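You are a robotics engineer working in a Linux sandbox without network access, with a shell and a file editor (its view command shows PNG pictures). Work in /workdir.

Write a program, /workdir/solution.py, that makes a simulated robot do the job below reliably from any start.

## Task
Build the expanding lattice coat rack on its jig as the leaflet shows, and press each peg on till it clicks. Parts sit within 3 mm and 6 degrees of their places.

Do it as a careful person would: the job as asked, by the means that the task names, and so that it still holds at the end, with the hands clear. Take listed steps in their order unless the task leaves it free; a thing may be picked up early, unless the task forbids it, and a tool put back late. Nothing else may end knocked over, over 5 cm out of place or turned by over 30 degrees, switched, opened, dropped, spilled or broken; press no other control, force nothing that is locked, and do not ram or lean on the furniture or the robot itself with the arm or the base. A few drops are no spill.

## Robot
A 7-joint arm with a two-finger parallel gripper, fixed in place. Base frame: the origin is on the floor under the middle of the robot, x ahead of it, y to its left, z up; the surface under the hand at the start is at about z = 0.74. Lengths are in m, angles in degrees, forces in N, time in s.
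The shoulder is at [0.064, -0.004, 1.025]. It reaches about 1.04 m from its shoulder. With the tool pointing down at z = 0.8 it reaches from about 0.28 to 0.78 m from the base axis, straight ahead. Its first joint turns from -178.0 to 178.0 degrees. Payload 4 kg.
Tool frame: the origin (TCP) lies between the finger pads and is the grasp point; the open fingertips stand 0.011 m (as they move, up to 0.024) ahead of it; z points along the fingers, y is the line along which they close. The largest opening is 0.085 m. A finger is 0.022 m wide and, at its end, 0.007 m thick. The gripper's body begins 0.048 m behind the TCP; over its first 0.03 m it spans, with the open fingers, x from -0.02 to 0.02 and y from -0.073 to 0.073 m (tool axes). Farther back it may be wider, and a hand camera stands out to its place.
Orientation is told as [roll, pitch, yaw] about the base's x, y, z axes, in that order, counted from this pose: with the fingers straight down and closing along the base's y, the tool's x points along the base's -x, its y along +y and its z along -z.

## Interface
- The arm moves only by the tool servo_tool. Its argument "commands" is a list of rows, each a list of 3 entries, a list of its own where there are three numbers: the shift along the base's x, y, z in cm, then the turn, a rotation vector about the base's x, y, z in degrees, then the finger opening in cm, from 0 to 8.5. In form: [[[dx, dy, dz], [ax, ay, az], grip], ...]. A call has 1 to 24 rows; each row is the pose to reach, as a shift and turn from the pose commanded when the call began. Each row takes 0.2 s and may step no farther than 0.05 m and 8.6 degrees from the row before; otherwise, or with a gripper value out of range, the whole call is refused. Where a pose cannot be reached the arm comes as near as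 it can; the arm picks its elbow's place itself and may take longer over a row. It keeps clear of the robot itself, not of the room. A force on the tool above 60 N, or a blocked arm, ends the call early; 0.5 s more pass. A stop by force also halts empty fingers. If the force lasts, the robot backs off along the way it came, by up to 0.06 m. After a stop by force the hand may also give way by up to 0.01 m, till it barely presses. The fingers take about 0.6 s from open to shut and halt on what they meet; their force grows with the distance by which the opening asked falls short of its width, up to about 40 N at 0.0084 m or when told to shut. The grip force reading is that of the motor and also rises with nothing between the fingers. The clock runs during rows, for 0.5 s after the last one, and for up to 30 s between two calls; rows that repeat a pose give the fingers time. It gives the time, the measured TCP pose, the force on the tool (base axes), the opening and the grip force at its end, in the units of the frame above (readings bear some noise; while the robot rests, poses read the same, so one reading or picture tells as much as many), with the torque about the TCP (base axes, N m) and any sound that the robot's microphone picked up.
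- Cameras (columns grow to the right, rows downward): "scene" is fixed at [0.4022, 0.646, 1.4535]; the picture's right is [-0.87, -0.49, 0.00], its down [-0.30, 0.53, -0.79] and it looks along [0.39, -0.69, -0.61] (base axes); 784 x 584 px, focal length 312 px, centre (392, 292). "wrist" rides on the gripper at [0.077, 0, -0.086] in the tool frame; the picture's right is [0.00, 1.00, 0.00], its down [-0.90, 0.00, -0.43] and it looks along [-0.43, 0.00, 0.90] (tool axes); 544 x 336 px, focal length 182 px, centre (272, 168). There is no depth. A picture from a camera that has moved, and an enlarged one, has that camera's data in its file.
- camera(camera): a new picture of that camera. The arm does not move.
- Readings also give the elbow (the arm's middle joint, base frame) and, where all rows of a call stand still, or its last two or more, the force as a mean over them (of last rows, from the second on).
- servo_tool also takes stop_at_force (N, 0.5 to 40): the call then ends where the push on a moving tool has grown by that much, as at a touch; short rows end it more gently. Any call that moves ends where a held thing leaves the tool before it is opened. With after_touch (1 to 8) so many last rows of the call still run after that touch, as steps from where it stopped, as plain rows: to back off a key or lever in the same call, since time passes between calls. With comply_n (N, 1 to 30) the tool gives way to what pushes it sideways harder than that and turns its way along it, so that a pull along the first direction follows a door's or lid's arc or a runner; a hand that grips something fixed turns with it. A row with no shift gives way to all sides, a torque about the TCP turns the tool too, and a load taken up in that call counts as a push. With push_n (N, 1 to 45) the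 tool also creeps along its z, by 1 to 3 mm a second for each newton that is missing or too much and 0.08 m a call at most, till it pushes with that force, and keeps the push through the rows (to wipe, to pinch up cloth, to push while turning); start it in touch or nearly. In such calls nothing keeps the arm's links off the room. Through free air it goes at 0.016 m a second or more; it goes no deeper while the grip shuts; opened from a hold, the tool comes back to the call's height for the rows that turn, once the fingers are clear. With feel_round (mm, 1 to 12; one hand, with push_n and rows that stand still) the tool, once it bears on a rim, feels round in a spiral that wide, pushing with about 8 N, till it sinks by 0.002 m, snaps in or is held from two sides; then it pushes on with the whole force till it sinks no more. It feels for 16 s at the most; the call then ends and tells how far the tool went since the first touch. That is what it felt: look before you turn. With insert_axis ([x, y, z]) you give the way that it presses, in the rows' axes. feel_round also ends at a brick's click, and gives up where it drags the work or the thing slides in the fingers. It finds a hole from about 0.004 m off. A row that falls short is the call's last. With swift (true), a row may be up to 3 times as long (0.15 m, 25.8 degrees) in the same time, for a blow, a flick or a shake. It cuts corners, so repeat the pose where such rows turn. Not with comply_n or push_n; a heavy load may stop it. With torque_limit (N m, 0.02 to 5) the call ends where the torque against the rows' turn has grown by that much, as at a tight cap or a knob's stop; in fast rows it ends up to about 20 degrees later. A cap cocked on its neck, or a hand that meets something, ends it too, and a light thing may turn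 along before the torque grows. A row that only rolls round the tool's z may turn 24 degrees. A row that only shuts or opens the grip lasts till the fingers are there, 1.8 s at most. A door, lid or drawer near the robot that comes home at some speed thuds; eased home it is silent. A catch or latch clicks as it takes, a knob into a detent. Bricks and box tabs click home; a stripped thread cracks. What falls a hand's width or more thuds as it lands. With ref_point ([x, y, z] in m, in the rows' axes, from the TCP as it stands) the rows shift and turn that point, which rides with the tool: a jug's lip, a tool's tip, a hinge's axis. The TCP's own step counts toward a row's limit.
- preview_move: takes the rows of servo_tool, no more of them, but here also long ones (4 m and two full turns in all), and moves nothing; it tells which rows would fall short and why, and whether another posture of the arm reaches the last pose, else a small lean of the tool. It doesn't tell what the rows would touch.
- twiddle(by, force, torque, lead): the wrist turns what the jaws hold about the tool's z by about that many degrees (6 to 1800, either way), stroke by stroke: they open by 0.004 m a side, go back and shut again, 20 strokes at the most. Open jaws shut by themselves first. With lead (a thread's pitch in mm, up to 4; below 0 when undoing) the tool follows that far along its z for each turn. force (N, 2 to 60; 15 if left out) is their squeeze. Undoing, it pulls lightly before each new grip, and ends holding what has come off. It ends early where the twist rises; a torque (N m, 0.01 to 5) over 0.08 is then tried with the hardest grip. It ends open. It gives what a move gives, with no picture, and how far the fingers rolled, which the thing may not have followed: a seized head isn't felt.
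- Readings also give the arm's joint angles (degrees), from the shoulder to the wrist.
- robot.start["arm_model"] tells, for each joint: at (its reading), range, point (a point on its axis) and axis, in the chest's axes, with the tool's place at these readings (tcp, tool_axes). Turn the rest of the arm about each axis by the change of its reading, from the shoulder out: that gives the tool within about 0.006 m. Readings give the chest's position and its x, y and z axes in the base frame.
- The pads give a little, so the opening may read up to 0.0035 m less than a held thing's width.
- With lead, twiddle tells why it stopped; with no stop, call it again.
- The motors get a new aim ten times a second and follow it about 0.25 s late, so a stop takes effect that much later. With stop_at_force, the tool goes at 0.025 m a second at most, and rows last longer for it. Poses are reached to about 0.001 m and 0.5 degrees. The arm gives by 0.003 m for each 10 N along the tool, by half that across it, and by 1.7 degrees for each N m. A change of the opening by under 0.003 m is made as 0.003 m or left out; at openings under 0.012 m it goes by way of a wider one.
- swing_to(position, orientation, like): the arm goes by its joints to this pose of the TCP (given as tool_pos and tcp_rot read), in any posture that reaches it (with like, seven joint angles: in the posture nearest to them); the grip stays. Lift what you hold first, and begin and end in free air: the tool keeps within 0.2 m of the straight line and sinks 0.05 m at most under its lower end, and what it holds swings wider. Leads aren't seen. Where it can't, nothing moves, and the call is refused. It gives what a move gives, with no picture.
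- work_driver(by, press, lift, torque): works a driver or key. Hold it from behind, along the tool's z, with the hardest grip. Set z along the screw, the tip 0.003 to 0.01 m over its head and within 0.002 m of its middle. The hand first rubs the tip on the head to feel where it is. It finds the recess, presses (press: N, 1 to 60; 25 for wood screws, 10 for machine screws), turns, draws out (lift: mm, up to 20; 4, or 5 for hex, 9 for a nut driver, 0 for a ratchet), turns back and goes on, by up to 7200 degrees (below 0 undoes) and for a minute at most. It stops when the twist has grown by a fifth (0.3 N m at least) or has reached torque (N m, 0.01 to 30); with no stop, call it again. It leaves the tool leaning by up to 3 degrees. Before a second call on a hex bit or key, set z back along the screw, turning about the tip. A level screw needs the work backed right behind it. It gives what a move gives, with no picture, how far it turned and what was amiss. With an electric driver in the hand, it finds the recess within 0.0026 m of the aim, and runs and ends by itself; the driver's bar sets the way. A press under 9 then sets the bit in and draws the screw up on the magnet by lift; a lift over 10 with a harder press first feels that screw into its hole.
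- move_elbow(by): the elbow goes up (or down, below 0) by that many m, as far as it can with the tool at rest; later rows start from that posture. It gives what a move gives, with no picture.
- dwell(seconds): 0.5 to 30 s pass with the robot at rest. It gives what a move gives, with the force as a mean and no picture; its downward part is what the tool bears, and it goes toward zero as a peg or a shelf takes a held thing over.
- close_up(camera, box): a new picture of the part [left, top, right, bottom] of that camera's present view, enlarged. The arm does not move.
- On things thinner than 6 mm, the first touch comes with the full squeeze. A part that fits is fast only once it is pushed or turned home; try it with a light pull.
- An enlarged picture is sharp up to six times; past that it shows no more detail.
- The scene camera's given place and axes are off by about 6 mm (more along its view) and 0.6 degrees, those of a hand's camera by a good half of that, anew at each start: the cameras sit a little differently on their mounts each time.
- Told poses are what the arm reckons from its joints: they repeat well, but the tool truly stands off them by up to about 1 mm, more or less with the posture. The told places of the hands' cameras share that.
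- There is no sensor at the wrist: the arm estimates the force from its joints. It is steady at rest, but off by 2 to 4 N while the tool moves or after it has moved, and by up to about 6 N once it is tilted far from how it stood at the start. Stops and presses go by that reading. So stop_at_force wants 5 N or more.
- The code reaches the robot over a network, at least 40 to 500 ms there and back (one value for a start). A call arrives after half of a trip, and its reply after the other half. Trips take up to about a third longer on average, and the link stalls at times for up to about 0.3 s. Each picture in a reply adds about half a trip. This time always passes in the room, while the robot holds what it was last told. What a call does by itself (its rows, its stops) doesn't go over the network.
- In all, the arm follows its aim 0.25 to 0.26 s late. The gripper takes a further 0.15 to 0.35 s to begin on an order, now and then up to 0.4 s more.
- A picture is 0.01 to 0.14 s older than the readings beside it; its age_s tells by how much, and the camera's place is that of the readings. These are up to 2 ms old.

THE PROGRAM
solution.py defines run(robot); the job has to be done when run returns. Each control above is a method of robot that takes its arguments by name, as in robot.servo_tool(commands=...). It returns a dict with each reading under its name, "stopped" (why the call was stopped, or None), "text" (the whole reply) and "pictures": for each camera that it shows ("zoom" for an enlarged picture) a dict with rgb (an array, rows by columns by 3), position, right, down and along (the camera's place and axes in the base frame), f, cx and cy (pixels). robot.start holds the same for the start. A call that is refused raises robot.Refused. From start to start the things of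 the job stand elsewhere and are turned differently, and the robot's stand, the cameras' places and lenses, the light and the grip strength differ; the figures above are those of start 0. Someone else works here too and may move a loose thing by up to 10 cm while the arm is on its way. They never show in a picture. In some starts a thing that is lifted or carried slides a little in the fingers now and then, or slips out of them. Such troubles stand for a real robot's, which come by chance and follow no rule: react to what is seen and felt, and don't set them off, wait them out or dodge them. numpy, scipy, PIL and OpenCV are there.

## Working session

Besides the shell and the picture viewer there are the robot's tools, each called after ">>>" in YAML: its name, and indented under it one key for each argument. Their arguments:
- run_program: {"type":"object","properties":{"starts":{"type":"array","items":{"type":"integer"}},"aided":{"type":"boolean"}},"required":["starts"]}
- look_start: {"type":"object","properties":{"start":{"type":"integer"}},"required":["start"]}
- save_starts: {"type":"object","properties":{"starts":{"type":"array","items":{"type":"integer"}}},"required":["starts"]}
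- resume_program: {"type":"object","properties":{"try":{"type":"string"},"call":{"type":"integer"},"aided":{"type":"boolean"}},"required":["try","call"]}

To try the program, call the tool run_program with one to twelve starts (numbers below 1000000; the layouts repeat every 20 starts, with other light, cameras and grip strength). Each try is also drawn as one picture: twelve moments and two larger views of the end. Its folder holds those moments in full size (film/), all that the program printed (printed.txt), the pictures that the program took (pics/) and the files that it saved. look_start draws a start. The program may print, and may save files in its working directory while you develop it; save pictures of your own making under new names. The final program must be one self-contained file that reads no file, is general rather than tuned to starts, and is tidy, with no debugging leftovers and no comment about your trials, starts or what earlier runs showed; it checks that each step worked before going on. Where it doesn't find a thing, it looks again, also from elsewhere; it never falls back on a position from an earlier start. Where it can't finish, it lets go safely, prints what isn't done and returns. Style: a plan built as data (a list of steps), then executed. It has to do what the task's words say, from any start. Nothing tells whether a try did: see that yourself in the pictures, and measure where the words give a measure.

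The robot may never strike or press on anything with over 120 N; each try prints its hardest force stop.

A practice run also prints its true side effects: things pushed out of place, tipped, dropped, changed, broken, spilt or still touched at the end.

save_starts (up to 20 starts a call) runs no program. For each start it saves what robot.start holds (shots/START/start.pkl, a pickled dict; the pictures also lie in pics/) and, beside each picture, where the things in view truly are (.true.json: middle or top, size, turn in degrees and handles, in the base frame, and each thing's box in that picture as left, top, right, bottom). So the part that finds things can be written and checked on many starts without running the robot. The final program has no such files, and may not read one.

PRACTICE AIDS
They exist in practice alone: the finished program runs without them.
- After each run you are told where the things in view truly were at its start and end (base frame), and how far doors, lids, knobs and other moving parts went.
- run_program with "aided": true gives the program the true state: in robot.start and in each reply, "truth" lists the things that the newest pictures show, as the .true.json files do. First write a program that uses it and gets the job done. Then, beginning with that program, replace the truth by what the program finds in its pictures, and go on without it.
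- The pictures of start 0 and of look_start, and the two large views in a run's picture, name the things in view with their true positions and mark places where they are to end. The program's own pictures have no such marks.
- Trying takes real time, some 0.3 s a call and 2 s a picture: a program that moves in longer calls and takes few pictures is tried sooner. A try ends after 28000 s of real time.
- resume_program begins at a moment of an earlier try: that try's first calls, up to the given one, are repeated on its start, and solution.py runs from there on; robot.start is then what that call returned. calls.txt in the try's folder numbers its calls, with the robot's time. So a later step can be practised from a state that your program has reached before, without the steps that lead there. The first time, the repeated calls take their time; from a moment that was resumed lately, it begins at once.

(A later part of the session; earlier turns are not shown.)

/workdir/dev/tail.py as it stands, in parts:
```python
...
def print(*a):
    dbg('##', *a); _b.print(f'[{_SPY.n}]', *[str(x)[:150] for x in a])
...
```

>>> run_program:
  starts: [212,213,214,215,216,217,218,219]

```text
start 212: the program ran to its end; ended at 626 s after 479 calls; force stops 0; side effects: none; picture: runs/026_start212/film.png
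truly, at the start (base frame, m): pivot pin middle [0.596, 0.237, 0.766], turned -90.0 degrees; pivot pin middle [0.642, 0.237, 0.766], turned -90.0 degrees; pivot pin middle [0.688, 0.237, 0.766], turned -90.0 degrees; pivot pin middle [0.734, 0.237, 0.766], turned -90.0 degrees; pivot pin middle [0.619, 0.193, 0.766], turned -90.0 degrees; pivot pin middle [0.665, 0.193, 0.766], turned -90.0 degrees; pivot pin middle [0.711, 0.193, 0.766], turned -90.0 degrees; short slat middle [0.695, -0.472, 0.745], turned 5.0 degrees; long slat middle [0.69, -0.318, 0.755], turned 2.0 degrees; short slat middle [0.543, -0.409, 0.753], turned -9.0 degrees; short slat middle [0.77, -0.375, 0.755], turned 1.0 degrees; long slat middle [0.742, -0.225, 0.755], turned 15.0 degrees; short slat middle [0.603, -0.362, 0.755], turned 0.0 degrees; coat peg middle [0.596, 0.347, 0.775], turned 0.0 degrees; coat peg middle [0.642, 0.347, 0.775], turned 0.0 degrees; coat peg middle [0.688, 0.347, 0.775], turned 0.0 degrees
truly, at the end (base frame, m): short slat middle [0.684, -0.127, 0.77], turned 45.0 degrees; long slat middle [0.65, -0.025, 0.77], turned 45.0 degrees; short slat middle [0.615, 0.077, 0.77], turned 45.0 degrees; short slat middle [0.616, -0.127, 0.76], turned -45.0 degrees; long slat middle [0.65, -0.025, 0.76], turned -45.0 degrees; short slat middle [0.684, 0.077, 0.76], turned -45.0 degrees; coat peg middle [0.582, 0.043, 0.804], turned 0.0 degrees; coat peg middle [0.649, -0.025, 0.805], turned 0.0 degrees; coat peg middle [0.717, 0.043, 0.804], turned 0.0 degrees; coat peg middle [0.65, 0.111, 0.804], turned 0.0 degrees; coat peg middle [0.717, -0.093, 0.804], turned 0.0 degrees; coat peg middle [0.649, -0.161, 0.804], turned 0.0 degrees; coat peg middle [0.581,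 -0.093, 0.804], turned 0.0 degrees
The rack is built and every peg has clicked.

start 213: the program ran to its end; ended at 769 s after 481 calls; force stops 0; side effects: none; picture: runs/026_start213/film.png
truly, at the start (base frame, m): pivot pin middle [0.596, 0.237, 0.766], turned -90.0 degrees; pivot pin middle [0.642, 0.237, 0.766], turned -90.0 degrees; pivot pin middle [0.688, 0.237, 0.766], turned -90.0 degrees; pivot pin middle [0.734, 0.237, 0.766], turned -90.0 degrees; pivot pin middle [0.619, 0.193, 0.766], turned -90.0 degrees; pivot pin middle [0.665, 0.193, 0.766], turned -90.0 degrees; pivot pin middle [0.711, 0.194, 0.766], turned -93.0 degrees; short slat middle [0.78, -0.425, 0.755], turned 15.0 degrees; long slat middle [0.685, -0.306, 0.755], turned 0.0 degrees; short slat middle [0.531, -0.453, 0.745], turned -12.0 degrees; short slat middle [0.774, -0.351, 0.755], turned 5.0 degrees; long slat middle [0.624, -0.242, 0.755], turned 9.0 degrees; short slat middle [0.616, -0.385, 0.755], turned 5.0 degrees; coat peg middle [0.596, 0.347, 0.775], turned 0.0 degrees; coat peg middle [0.642, 0.347, 0.775], turned 0.0 degrees; coat peg middle [0.688, 0.347, 0.775], turned 0.0 degrees
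truly, at the end (base frame, m): short slat middle [0.616, 0.077, 0.77], turned 45.0 degrees; long slat middle [0.65, -0.025, 0.77], turned 45.0 degrees; short slat middle [0.684, -0.127, 0.77], turned 45.0 degrees; short slat middle [0.684, 0.077, 0.76], turned -45.0 degrees; long slat middle [0.65, -0.025, 0.76], turned -45.0 degrees; short slat middle [0.616, -0.127, 0.76], turned -45.0 degrees; coat peg middle [0.581, 0.043, 0.804], turned 0.0 degrees; coat peg middle [0.65, -0.025, 0.805], turned 0.0 degrees; coat peg middle [0.717, 0.043, 0.804], turned 0.0 degrees; coat peg middle [0.649, 0.111, 0.804], turned 0.0 degrees; coat peg middle [0.717, -0.093, 0.804], turned 0.0 degrees; coat peg middle [0.65, -0.161, 0.804], turned -1.0 degrees; coat peg middle [0.581, -0.092, 0.804], turned 0.0 degrees
The rack is built and every peg has clicked.

start 214: the program ran to its end; ended at 611 s after 474 calls; force stops 0; side effects: none; picture: runs/026_start214/film.png
truly, at the start (base frame, m): pivot pin middle [0.596, 0.236, 0.766], turned -91.0 degrees; pivot pin middle [0.642, 0.237, 0.766], turned -90.0 degrees; pivot pin middle [0.688, 0.237, 0.766], turned -90.0 degrees; pivot pin middle [0.734, 0.237, 0.766], turned -90.0 degrees; pivot pin middle [0.619, 0.193, 0.766], turned -90.0 degrees; pivot pin middle [0.665, 0.193, 0.766], turned -90.0 degrees; pivot pin middle [0.711, 0.193, 0.766], turned -90.0 degrees; short slat middle [0.679, -0.47, 0.745], turned -5.0 degrees; long slat middle [0.652, -0.293, 0.755], turned 2.0 degrees; short slat middle [0.665, -0.422, 0.755], turned -1.0 degrees; short slat middle [0.764, -0.345, 0.755], turned -4.0 degrees; long slat middle [0.684, -0.243, 0.755], turned -2.0 degrees; short slat middle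 [0.604, -0.346, 0.755], turned -2.0 degrees; coat peg middle [0.596, 0.347, 0.775], turned 0.0 degrees; coat peg middle [0.642, 0.347, 0.775], turned 0.0 degrees; coat peg middle [0.688, 0.347, 0.775], turned 0.0 degrees
truly, at the end (base frame, m): short slat middle [0.683, -0.127, 0.77], turned 45.0 degrees; long slat middle [0.649, -0.025, 0.77], turned 45.0 degrees; short slat middle [0.616, 0.077, 0.77], turned 45.0 degrees; short slat middle [0.616, -0.127, 0.76], turned -45.0 degrees; long slat middle [0.65, -0.025, 0.76], turned -45.0 degrees; short slat middle [0.684, 0.077, 0.76], turned -45.0 degrees; coat peg middle [0.581, 0.043, 0.804], turned 0.0 degrees; coat peg middle [0.649, -0.025, 0.804], turned 0.0 degrees; coat peg middle [0.717, 0.043, 0.804], turned 0.0 degrees; coat peg middle [0.649, 0.111, 0.804], turned 0.0 degrees; coat peg middle [0.717, -0.093, 0.804], turned 0.0 degrees; coat peg middle [0.649, -0.16, 0.804], turned 0.0 degrees; coat peg middle [0.581, -0.093, 0.804], turned 0.0 degrees; leaflet middle [0.871, 0.001, 0.873], turned -91.0 degrees
The rack is built and every peg has clicked.

start 215: the program ran to its end; ended at 595 s after 474 calls; force stops 0; side effects: none; picture: runs/026_start215/film.png
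truly, at the start (base frame, m): pivot pin middle [0.596, 0.237, 0.766], turned -90.0 degrees; pivot pin middle [0.642, 0.237, 0.766], turned -90.0 degrees; pivot pin middle [0.688, 0.237, 0.766], turned -90.0 degrees; pivot pin middle [0.734, 0.237, 0.766], turned -90.0 degrees; pivot pin middle [0.619, 0.193, 0.766], turned -90.0 degrees; pivot pin middle [0.665, 0.193, 0.766], turned -90.0 degrees; pivot pin middle [0.711, 0.193, 0.766], turned -90.0 degrees; short slat middle [0.747, -0.414, 0.755], turned 2.0 degrees; long slat middle [0.685, -0.306, 0.755], turned 0.0 degrees; short slat middle [0.588, -0.465, 0.745], turned 6.0 degrees; short slat middle [0.758, -0.36, 0.755], turned 2.0 degrees; long slat middle [0.652, -0.233, 0.755], turned 9.0 degrees; short slat middle [0.603, -0.358, 0.755], turned -13.0 degrees; coat peg middle [0.596, 0.347, 0.775], turned 0.0 degrees; coat peg middle [0.642, 0.347, 0.775], turned 0.0 degrees; coat peg middle [0.688, 0.347, 0.775], turned 0.0 degrees
truly, at the end (base frame, m): short slat middle [0.615, 0.077, 0.77], turned 45.0 degrees; long slat middle [0.649, -0.025, 0.77], turned 45.0 degrees; short slat middle [0.683, -0.127, 0.77], turned 45.0 degrees; short slat middle [0.616, -0.127, 0.76], turned -45.0 degrees; long slat middle [0.65, -0.025, 0.76], turned -45.0 degrees; short slat middle [0.684, 0.077, 0.76], turned -45.0 degrees; coat peg middle [0.581, 0.043, 0.804], turned 0.0 degrees; coat peg middle [0.649, -0.025, 0.804], turned 0.0 degrees; coat peg middle [0.717, 0.043, 0.804], turned 0.0 degrees; coat peg middle [0.649, 0.111, 0.804], turned 0.0 degrees; coat peg middle [0.717, -0.093, 0.804], turned 0.0 degrees; coat peg middle [0.649, -0.161, 0.804], turned -1.0 degrees; coat peg middle [0.581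, -0.093, 0.804], turned 0.0 degrees; leaflet middle [0.892, 0.039, 0.873], turned -94.0 degrees
The rack is built and every peg has clicked.

start 216: the program ran to its end; ended at 819 s after 500 calls; force stops 0; side effects: none; picture: runs/026_start216/film.png
truly, at the start (base frame, m): pivot pin middle [0.596, 0.237, 0.766], turned -90.0 degrees; pivot pin middle [0.642, 0.237, 0.766], turned -90.0 degrees; pivot pin middle [0.688, 0.237, 0.766], turned -90.0 degrees; pivot pin middle [0.734, 0.237, 0.766], turned -90.0 degrees; pivot pin middle [0.619, 0.193, 0.766], turned -90.0 degrees; pivot pin middle [0.665, 0.193, 0.766], turned -90.0 degrees; pivot pin middle [0.711, 0.193, 0.766], turned -90.0 degrees; short slat middle [0.788, -0.455, 0.75], turned 4.0 degrees; long slat middle [0.686, -0.309, 0.755], turned -2.0 degrees; short slat middle [0.539, -0.431, 0.752], turned 10.0 degrees; short slat middle [0.901, -0.273, 0.745], turned 5.0 degrees; long slat middle [0.685, -0.25, 0.755], turned 0.0 degrees; short slat middle [0.623, -0.371, 0.755], turned -3.0 degrees; coat peg middle [0.596, 0.347, 0.775], turned 0.0 degrees; coat peg middle [0.642, 0.347, 0.775], turned 0.0 degrees; coat peg middle [0.688, 0.347, 0.775], turned 0.0 degrees
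truly, at the end (base frame, m): short slat middle [0.684, -0.127, 0.77], turned 45.0 degrees; long slat middle [0.65, -0.025, 0.77], turned 45.0 degrees; short slat middle [0.616, 0.077, 0.77], turned 45.0 degrees; short slat middle [0.616, -0.127, 0.76], turned -45.0 degrees; long slat middle [0.65, -0.025, 0.76], turned -45.0 degrees; short slat middle [0.684, 0.077, 0.76], turned -45.0 degrees; coat peg middle [0.582, 0.043, 0.804], turned 0.0 degrees; coat peg middle [0.649, -0.024, 0.804], turned -1.0 degrees; coat peg middle [0.718, 0.043, 0.804], turned -1.0 degrees; coat peg middle [0.649, 0.111, 0.804], turned 0.0 degrees; coat peg middle [0.717, -0.093, 0.804], turned 0.0 degrees; coat peg middle [0.649, -0.161, 0.804], turned 0.0 degrees; coat peg middle [0.581, -0.093, 0.804], turned 0.0 degrees
The rack is built and every peg has clicked.

start 217: the program ran to its end; ended at 764 s after 515 calls; force stops 0; side effects: none; picture: runs/026_start217/film.png
truly, at the start (base frame, m): pivot pin middle [0.596, 0.237, 0.766], turned -90.0 degrees; pivot pin middle [0.642, 0.237, 0.766], turned -90.0 degrees; pivot pin middle [0.688, 0.237, 0.766], turned -90.0 degrees; pivot pin middle [0.733, 0.238, 0.766], turned -84.0 degrees; pivot pin middle [0.619, 0.193, 0.766], turned -78.0 degrees; pivot pin middle [0.665, 0.193, 0.766], turned -90.0 degrees; pivot pin middle [0.711, 0.193, 0.766], turned -90.0 degrees; short slat middle [0.833, -0.439, 0.752], turned -2.0 degrees; long slat middle [0.688, -0.296, 0.755], turned 3.0 degrees; short slat middle [0.599, -0.412, 0.755], turned 2.0 degrees; short slat middle [0.782, -0.399, 0.755], turned 0.0 degrees; long slat middle [0.68, -0.246, 0.755], turned 0.0 degrees; short slat middle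 [0.611, -0.354, 0.755], turned -13.0 degrees; coat peg middle [0.596, 0.347, 0.775], turned 0.0 degrees; coat peg middle [0.642, 0.347, 0.775], turned 0.0 degrees; coat peg middle [0.688, 0.347, 0.775], turned 0.0 degrees
truly, at the end (base frame, m): short slat middle [0.684, -0.126, 0.77], turned 45.0 degrees; long slat middle [0.649, -0.025, 0.77], turned 45.0 degrees; short slat middle [0.616, -0.127, 0.76], turned -45.0 degrees; short slat middle [0.616, 0.077, 0.77], turned 45.0 degrees; long slat middle [0.65, -0.025, 0.76], turned -45.0 degrees; short slat middle [0.684, 0.077, 0.76], turned -45.0 degrees; coat peg middle [0.581, 0.043, 0.804], turned 0.0 degrees; coat peg middle [0.649, -0.025, 0.804], turned -101.0 degrees; coat peg middle [0.717, 0.043, 0.804], turned -14.0 degrees; coat peg middle [0.65, 0.111, 0.804], turned 0.0 degrees; coat peg middle [0.717, -0.092, 0.804], turned 0.0 degrees; coat peg middle [0.65, -0.161, 0.804], turned -1.0 degrees; coat peg middle [0.581, -0.093, 0.805], turned -1.0 degrees
Trying to fit the peg at middle: the arm stopped: stopped in row 8: the held thing left the tool; the commanded pose is now the measured one.
The rack is built and every peg has clicked.

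start 218: the program ran to its end; ended at 816 s after 555 calls; force stops 0; side effects: none; picture: runs/026_start218/film.png
truly, at the start (base frame, m): pivot pin middle [0.596, 0.237, 0.766], turned -90.0 degrees; pivot pin middle [0.642, 0.237, 0.766], turned -90.0 degrees; pivot pin middle [0.688, 0.237, 0.766], turned -90.0 degrees; pivot pin middle [0.734, 0.237, 0.766], turned -90.0 degrees; pivot pin middle [0.619, 0.193, 0.766], turned -90.0 degrees; pivot pin middle [0.665, 0.193, 0.766], turned -90.0 degrees; pivot pin middle [0.711, 0.193, 0.766], turned -90.0 degrees; short slat middle [0.896, -0.295, 0.745], turned 8.0 degrees; long slat middle [0.686, -0.305, 0.755], turned 3.0 degrees; short slat middle [0.473, -0.295, 0.745], turned 22.0 degrees; short slat middle [0.782, -0.366, 0.755], turned 13.0 degrees; long slat middle [0.68, -0.244, 0.755], turned 1.0 degrees; short slat middle [0.546, -0.379, 0.753], turned -2.0 degrees; coat peg middle [0.596, 0.347, 0.775], turned 0.0 degrees; coat peg middle [0.642, 0.347, 0.775], turned 0.0 degrees; coat peg middle [0.688, 0.347, 0.775], turned 0.0 degrees
truly, at the end (base frame, m): short slat middle [0.615, 0.077, 0.77], turned 45.0 degrees; long slat middle [0.65, -0.025, 0.77], turned 45.0 degrees; short slat middle [0.684, 0.077, 0.76], turned -45.0 degrees; short slat middle [0.616, -0.127, 0.76], turned -45.0 degrees; long slat middle [0.65, -0.025, 0.76], turned -45.0 degrees; short slat middle [0.683, -0.127, 0.77], turned 45.0 degrees; coat peg middle [0.581, 0.043, 0.804], turned -1.0 degrees; coat peg middle [0.649, -0.025, 0.804], turned 0.0 degrees; coat peg middle [0.717, 0.043, 0.804], turned 0.0 degrees; coat peg middle [0.649, 0.111, 0.804], turned 67.0 degrees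; coat peg middle [0.717, -0.093, 0.804], turned 0.0 degrees; coat peg middle [0.65, -0.16, 0.804], turned 0.0 degrees; coat peg middle [0.582, -0.093, 0.805], turned 0.0 degrees
Trying to fit the peg at left: the arm stopped: stopped in row 8: the held thing left the tool; the commanded pose is now the measured one.
Trying to fit the peg at left: the arm stopped: stopped in row 5: the held thing left the tool; the commanded pose is now the measured one.
The rack is built and every peg has clicked.

start 219: the program ran to its end; ended at 721 s after 511 calls; force stops 0; side effects: none; picture: runs/026_start219/film.png
truly, at the start (base frame, m): pivot pin middle [0.596, 0.237, 0.766], turned -90.0 degrees; pivot pin middle [0.642, 0.237, 0.766], turned -90.0 degrees; pivot pin middle [0.688, 0.237, 0.766], turned -90.0 degrees; pivot pin middle [0.734, 0.237, 0.766], turned -90.0 degrees; pivot pin middle [0.619, 0.193, 0.766], turned -90.0 degrees; pivot pin middle [0.665, 0.193, 0.766], turned -90.0 degrees; pivot pin middle [0.711, 0.193, 0.766], turned -90.0 degrees; short slat middle [0.774, -0.428, 0.755], turned 28.0 degrees; long slat middle [0.719, -0.304, 0.755], turned 3.0 degrees; short slat middle [0.588, -0.454, 0.75], turned 0.0 degrees; short slat middle [0.765, -0.349, 0.755], turned -1.0 degrees; long slat middle [0.624, -0.228, 0.755], turned -7.0 degrees; short slat middle [0.52, -0.343, 0.751], turned 10.0 degrees; coat peg middle [0.596, 0.347, 0.775], turned 0.0 degrees; coat peg middle [0.642, 0.347, 0.775], turned 0.0 degrees; coat peg middle [0.688, 0.347, 0.775], turned 0.0 degrees
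truly, at the end (base frame, m): short slat middle [0.615, 0.077, 0.77], turned -135.0 degrees; long slat middle [0.65, -0.025, 0.77], turned 45.0 degrees; short slat middle [0.683, -0.127, 0.77], turned 45.0 degrees; short slat middle [0.616, -0.127, 0.76], turned -45.0 degrees; long slat middle [0.649, -0.025, 0.76], turned -45.0 degrees; short slat middle [0.684, 0.077, 0.76], turned -45.0 degrees; coat peg middle [0.581, 0.043, 0.804], turned 0.0 degrees; coat peg middle [0.649, -0.025, 0.804], turned 0.0 degrees; coat peg middle [0.717, 0.043, 0.804], turned 0.0 degrees; coat peg middle [0.649, 0.111, 0.804], turned 0.0 degrees; coat peg middle [0.717, -0.093, 0.804], turned 0.0 degrees; coat peg middle [0.649, -0.161, 0.804], turned 0.0 degrees; coat peg middle [0.582, -0.093, 0.804], turned 0.0 degrees
The rack is built and every peg has clicked.
```

```bash
cd /workdir; md5sum solution.py runs/025_start200/solution.py runs/026_start219/solution.py; for d in runs/025_* runs/026_*; do echo "$d: $(grep -c 'left the tool' $d/printed.txt) drops, $(grep -c 'has moved' $d/printed.txt) moved, $(grep -c "isn't where" $d/printed.txt) notthere, $(tail -1 $d/printed.txt)"; done; python - <<'E'
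import glob,cv2,numpy as np,re
d='/workdir/runs/025_start203'
calls=[l.split() for l in open(d+'/calls.txt') if re.match(r'\d+ ',l)]
pc=[int(c[0]) for c in calls if c[-1] in('close_up','camera')]
fs=sorted(glob.glob(d+'/pics/*.png'),key=lambda f:int(re.search(r'(\d+)_',f.split('/')[-1])[1]))
print(len(pc),len(fs),[f.split('/')[-1] for f in fs[:4]],pc[:4])
fs=fs[len(fs)-len(pc):]
ims=[]
for n in (71,85,89,94,96,102):
    im=cv2.resize(cv2.imread(fs[pc.index(n)]),(544,336)); cv2.putText(im,str(n),(5,25),0,.8,(0,255,255),2); ims.append(im)
cv2.imwrite('/tmp/a.png',np.vstack([np.hstack(ims[:3]),np.hstack(ims[3:])]))
E
```

```text
595464ecb6ab14515292d931b8ff6310  solution.py
595464ecb6ab14515292d931b8ff6310  runs/025_start200/solution.py
595464ecb6ab14515292d931b8ff6310  runs/026_start219/solution.py
runs/025_start200: 0 drops, 0 moved, 0 notthere, The rack is built and every peg has clicked.
runs/025_start201: 1 drops, 0 moved, 0 notthere, The rack is built and every peg has clicked.
runs/025_start202: 0 drops, 0 moved, 0 notthere, The rack is built and every peg has clicked.
runs/025_start203: 1 drops, 0 moved, 0 notthere, The rack is built and every peg has clicked.
runs/025_start204: 0 drops, 0 moved, 0 notthere, The rack is built and every peg has clicked.
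runs/025_start205: 0 drops, 0 moved, 1 notthere, The rack is built and every peg has clicked.
runs/025_start206: 0 drops, 1 moved, 1 notthere, The rack is built and every peg has clicked.
runs/025_start207: 0 drops, 0 moved, 0 notthere, The rack is built and every peg has clicked.
runs/025_start208: 0 drops, 0 moved, 0 notthere, The rack is built and every peg has clicked.
runs/025_start209: 0 drops, 1 moved, 1 notthere, The rack is built and every peg has clicked.
runs/025_start210: 1 drops, 0 moved, 0 notthere, The rack is built and every peg has clicked.
runs/025_start211: 0 drops, 0 moved, 0 notthere, The rack is built and every peg has clicked.
runs/026_start212: 0 drops, 0 moved, 0 notthere, The rack is built and every peg has clicked.
runs/026_start213: 0 drops, 0 moved, 0 notthere, The rack is built and every peg has clicked.
runs/026_start214: 0 drops, 0 moved, 0 notthere, The rack is built and every peg has clicked.
runs/026_start215: 0 drops, 0 moved, 0 notthere, The rack is built and every peg has clicked.
runs/026_start216: 0 drops, 0 moved, 0 notthere, The rack is built and every peg has clicked.
runs/026_start217: 1 drops, 0 moved, 0 notthere, The rack is built and every peg has clicked.
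runs/026_start218: 2 drops, 0 moved, 0 notthere, The rack is built and every peg has clicked.
runs/026_start219: 0 drops, 0 moved, 0 notthere, The rack is built and every peg has clicked.
157 159 ['000_scene.png', '000_wrist.png', '004_wrist.png', '006_wrist.png'] [3, 5, 7, 9]
```

View /tmp/a.png

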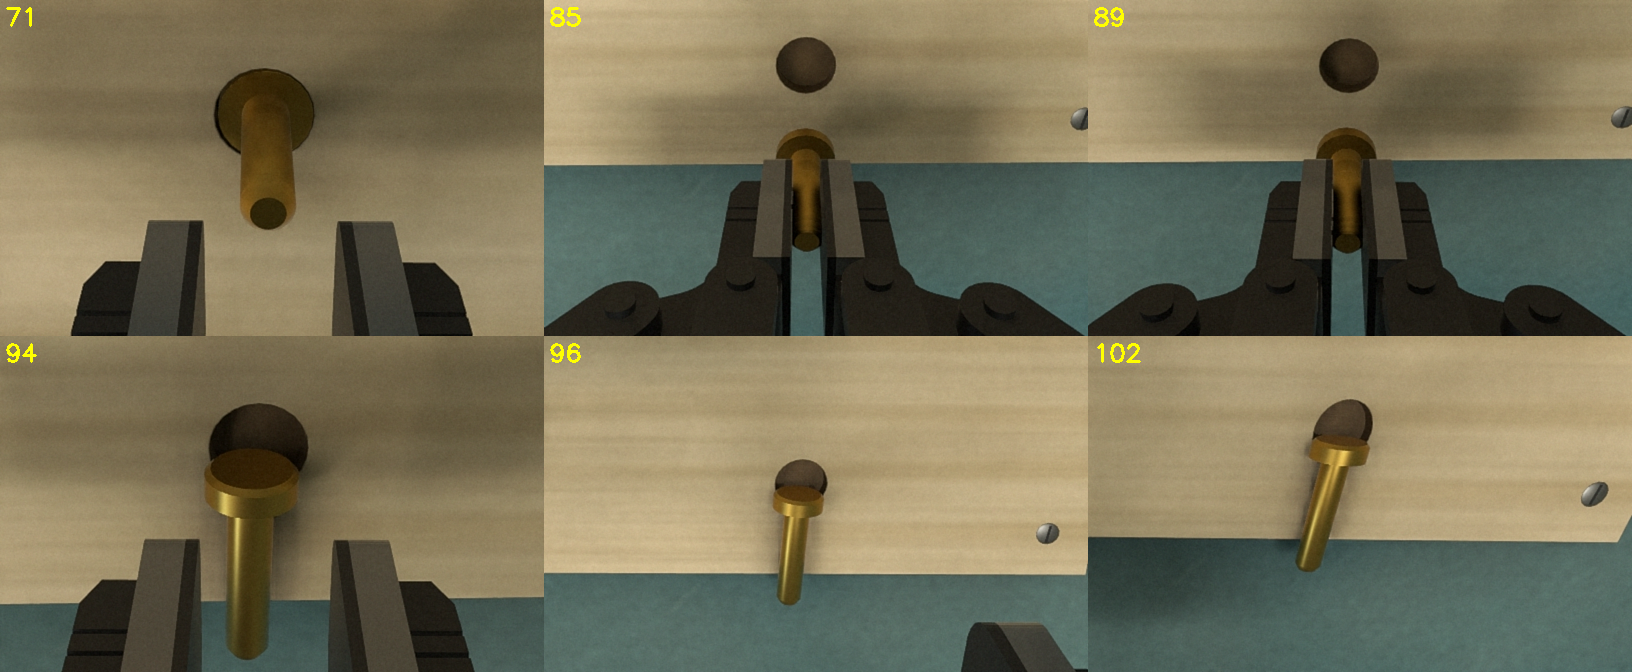

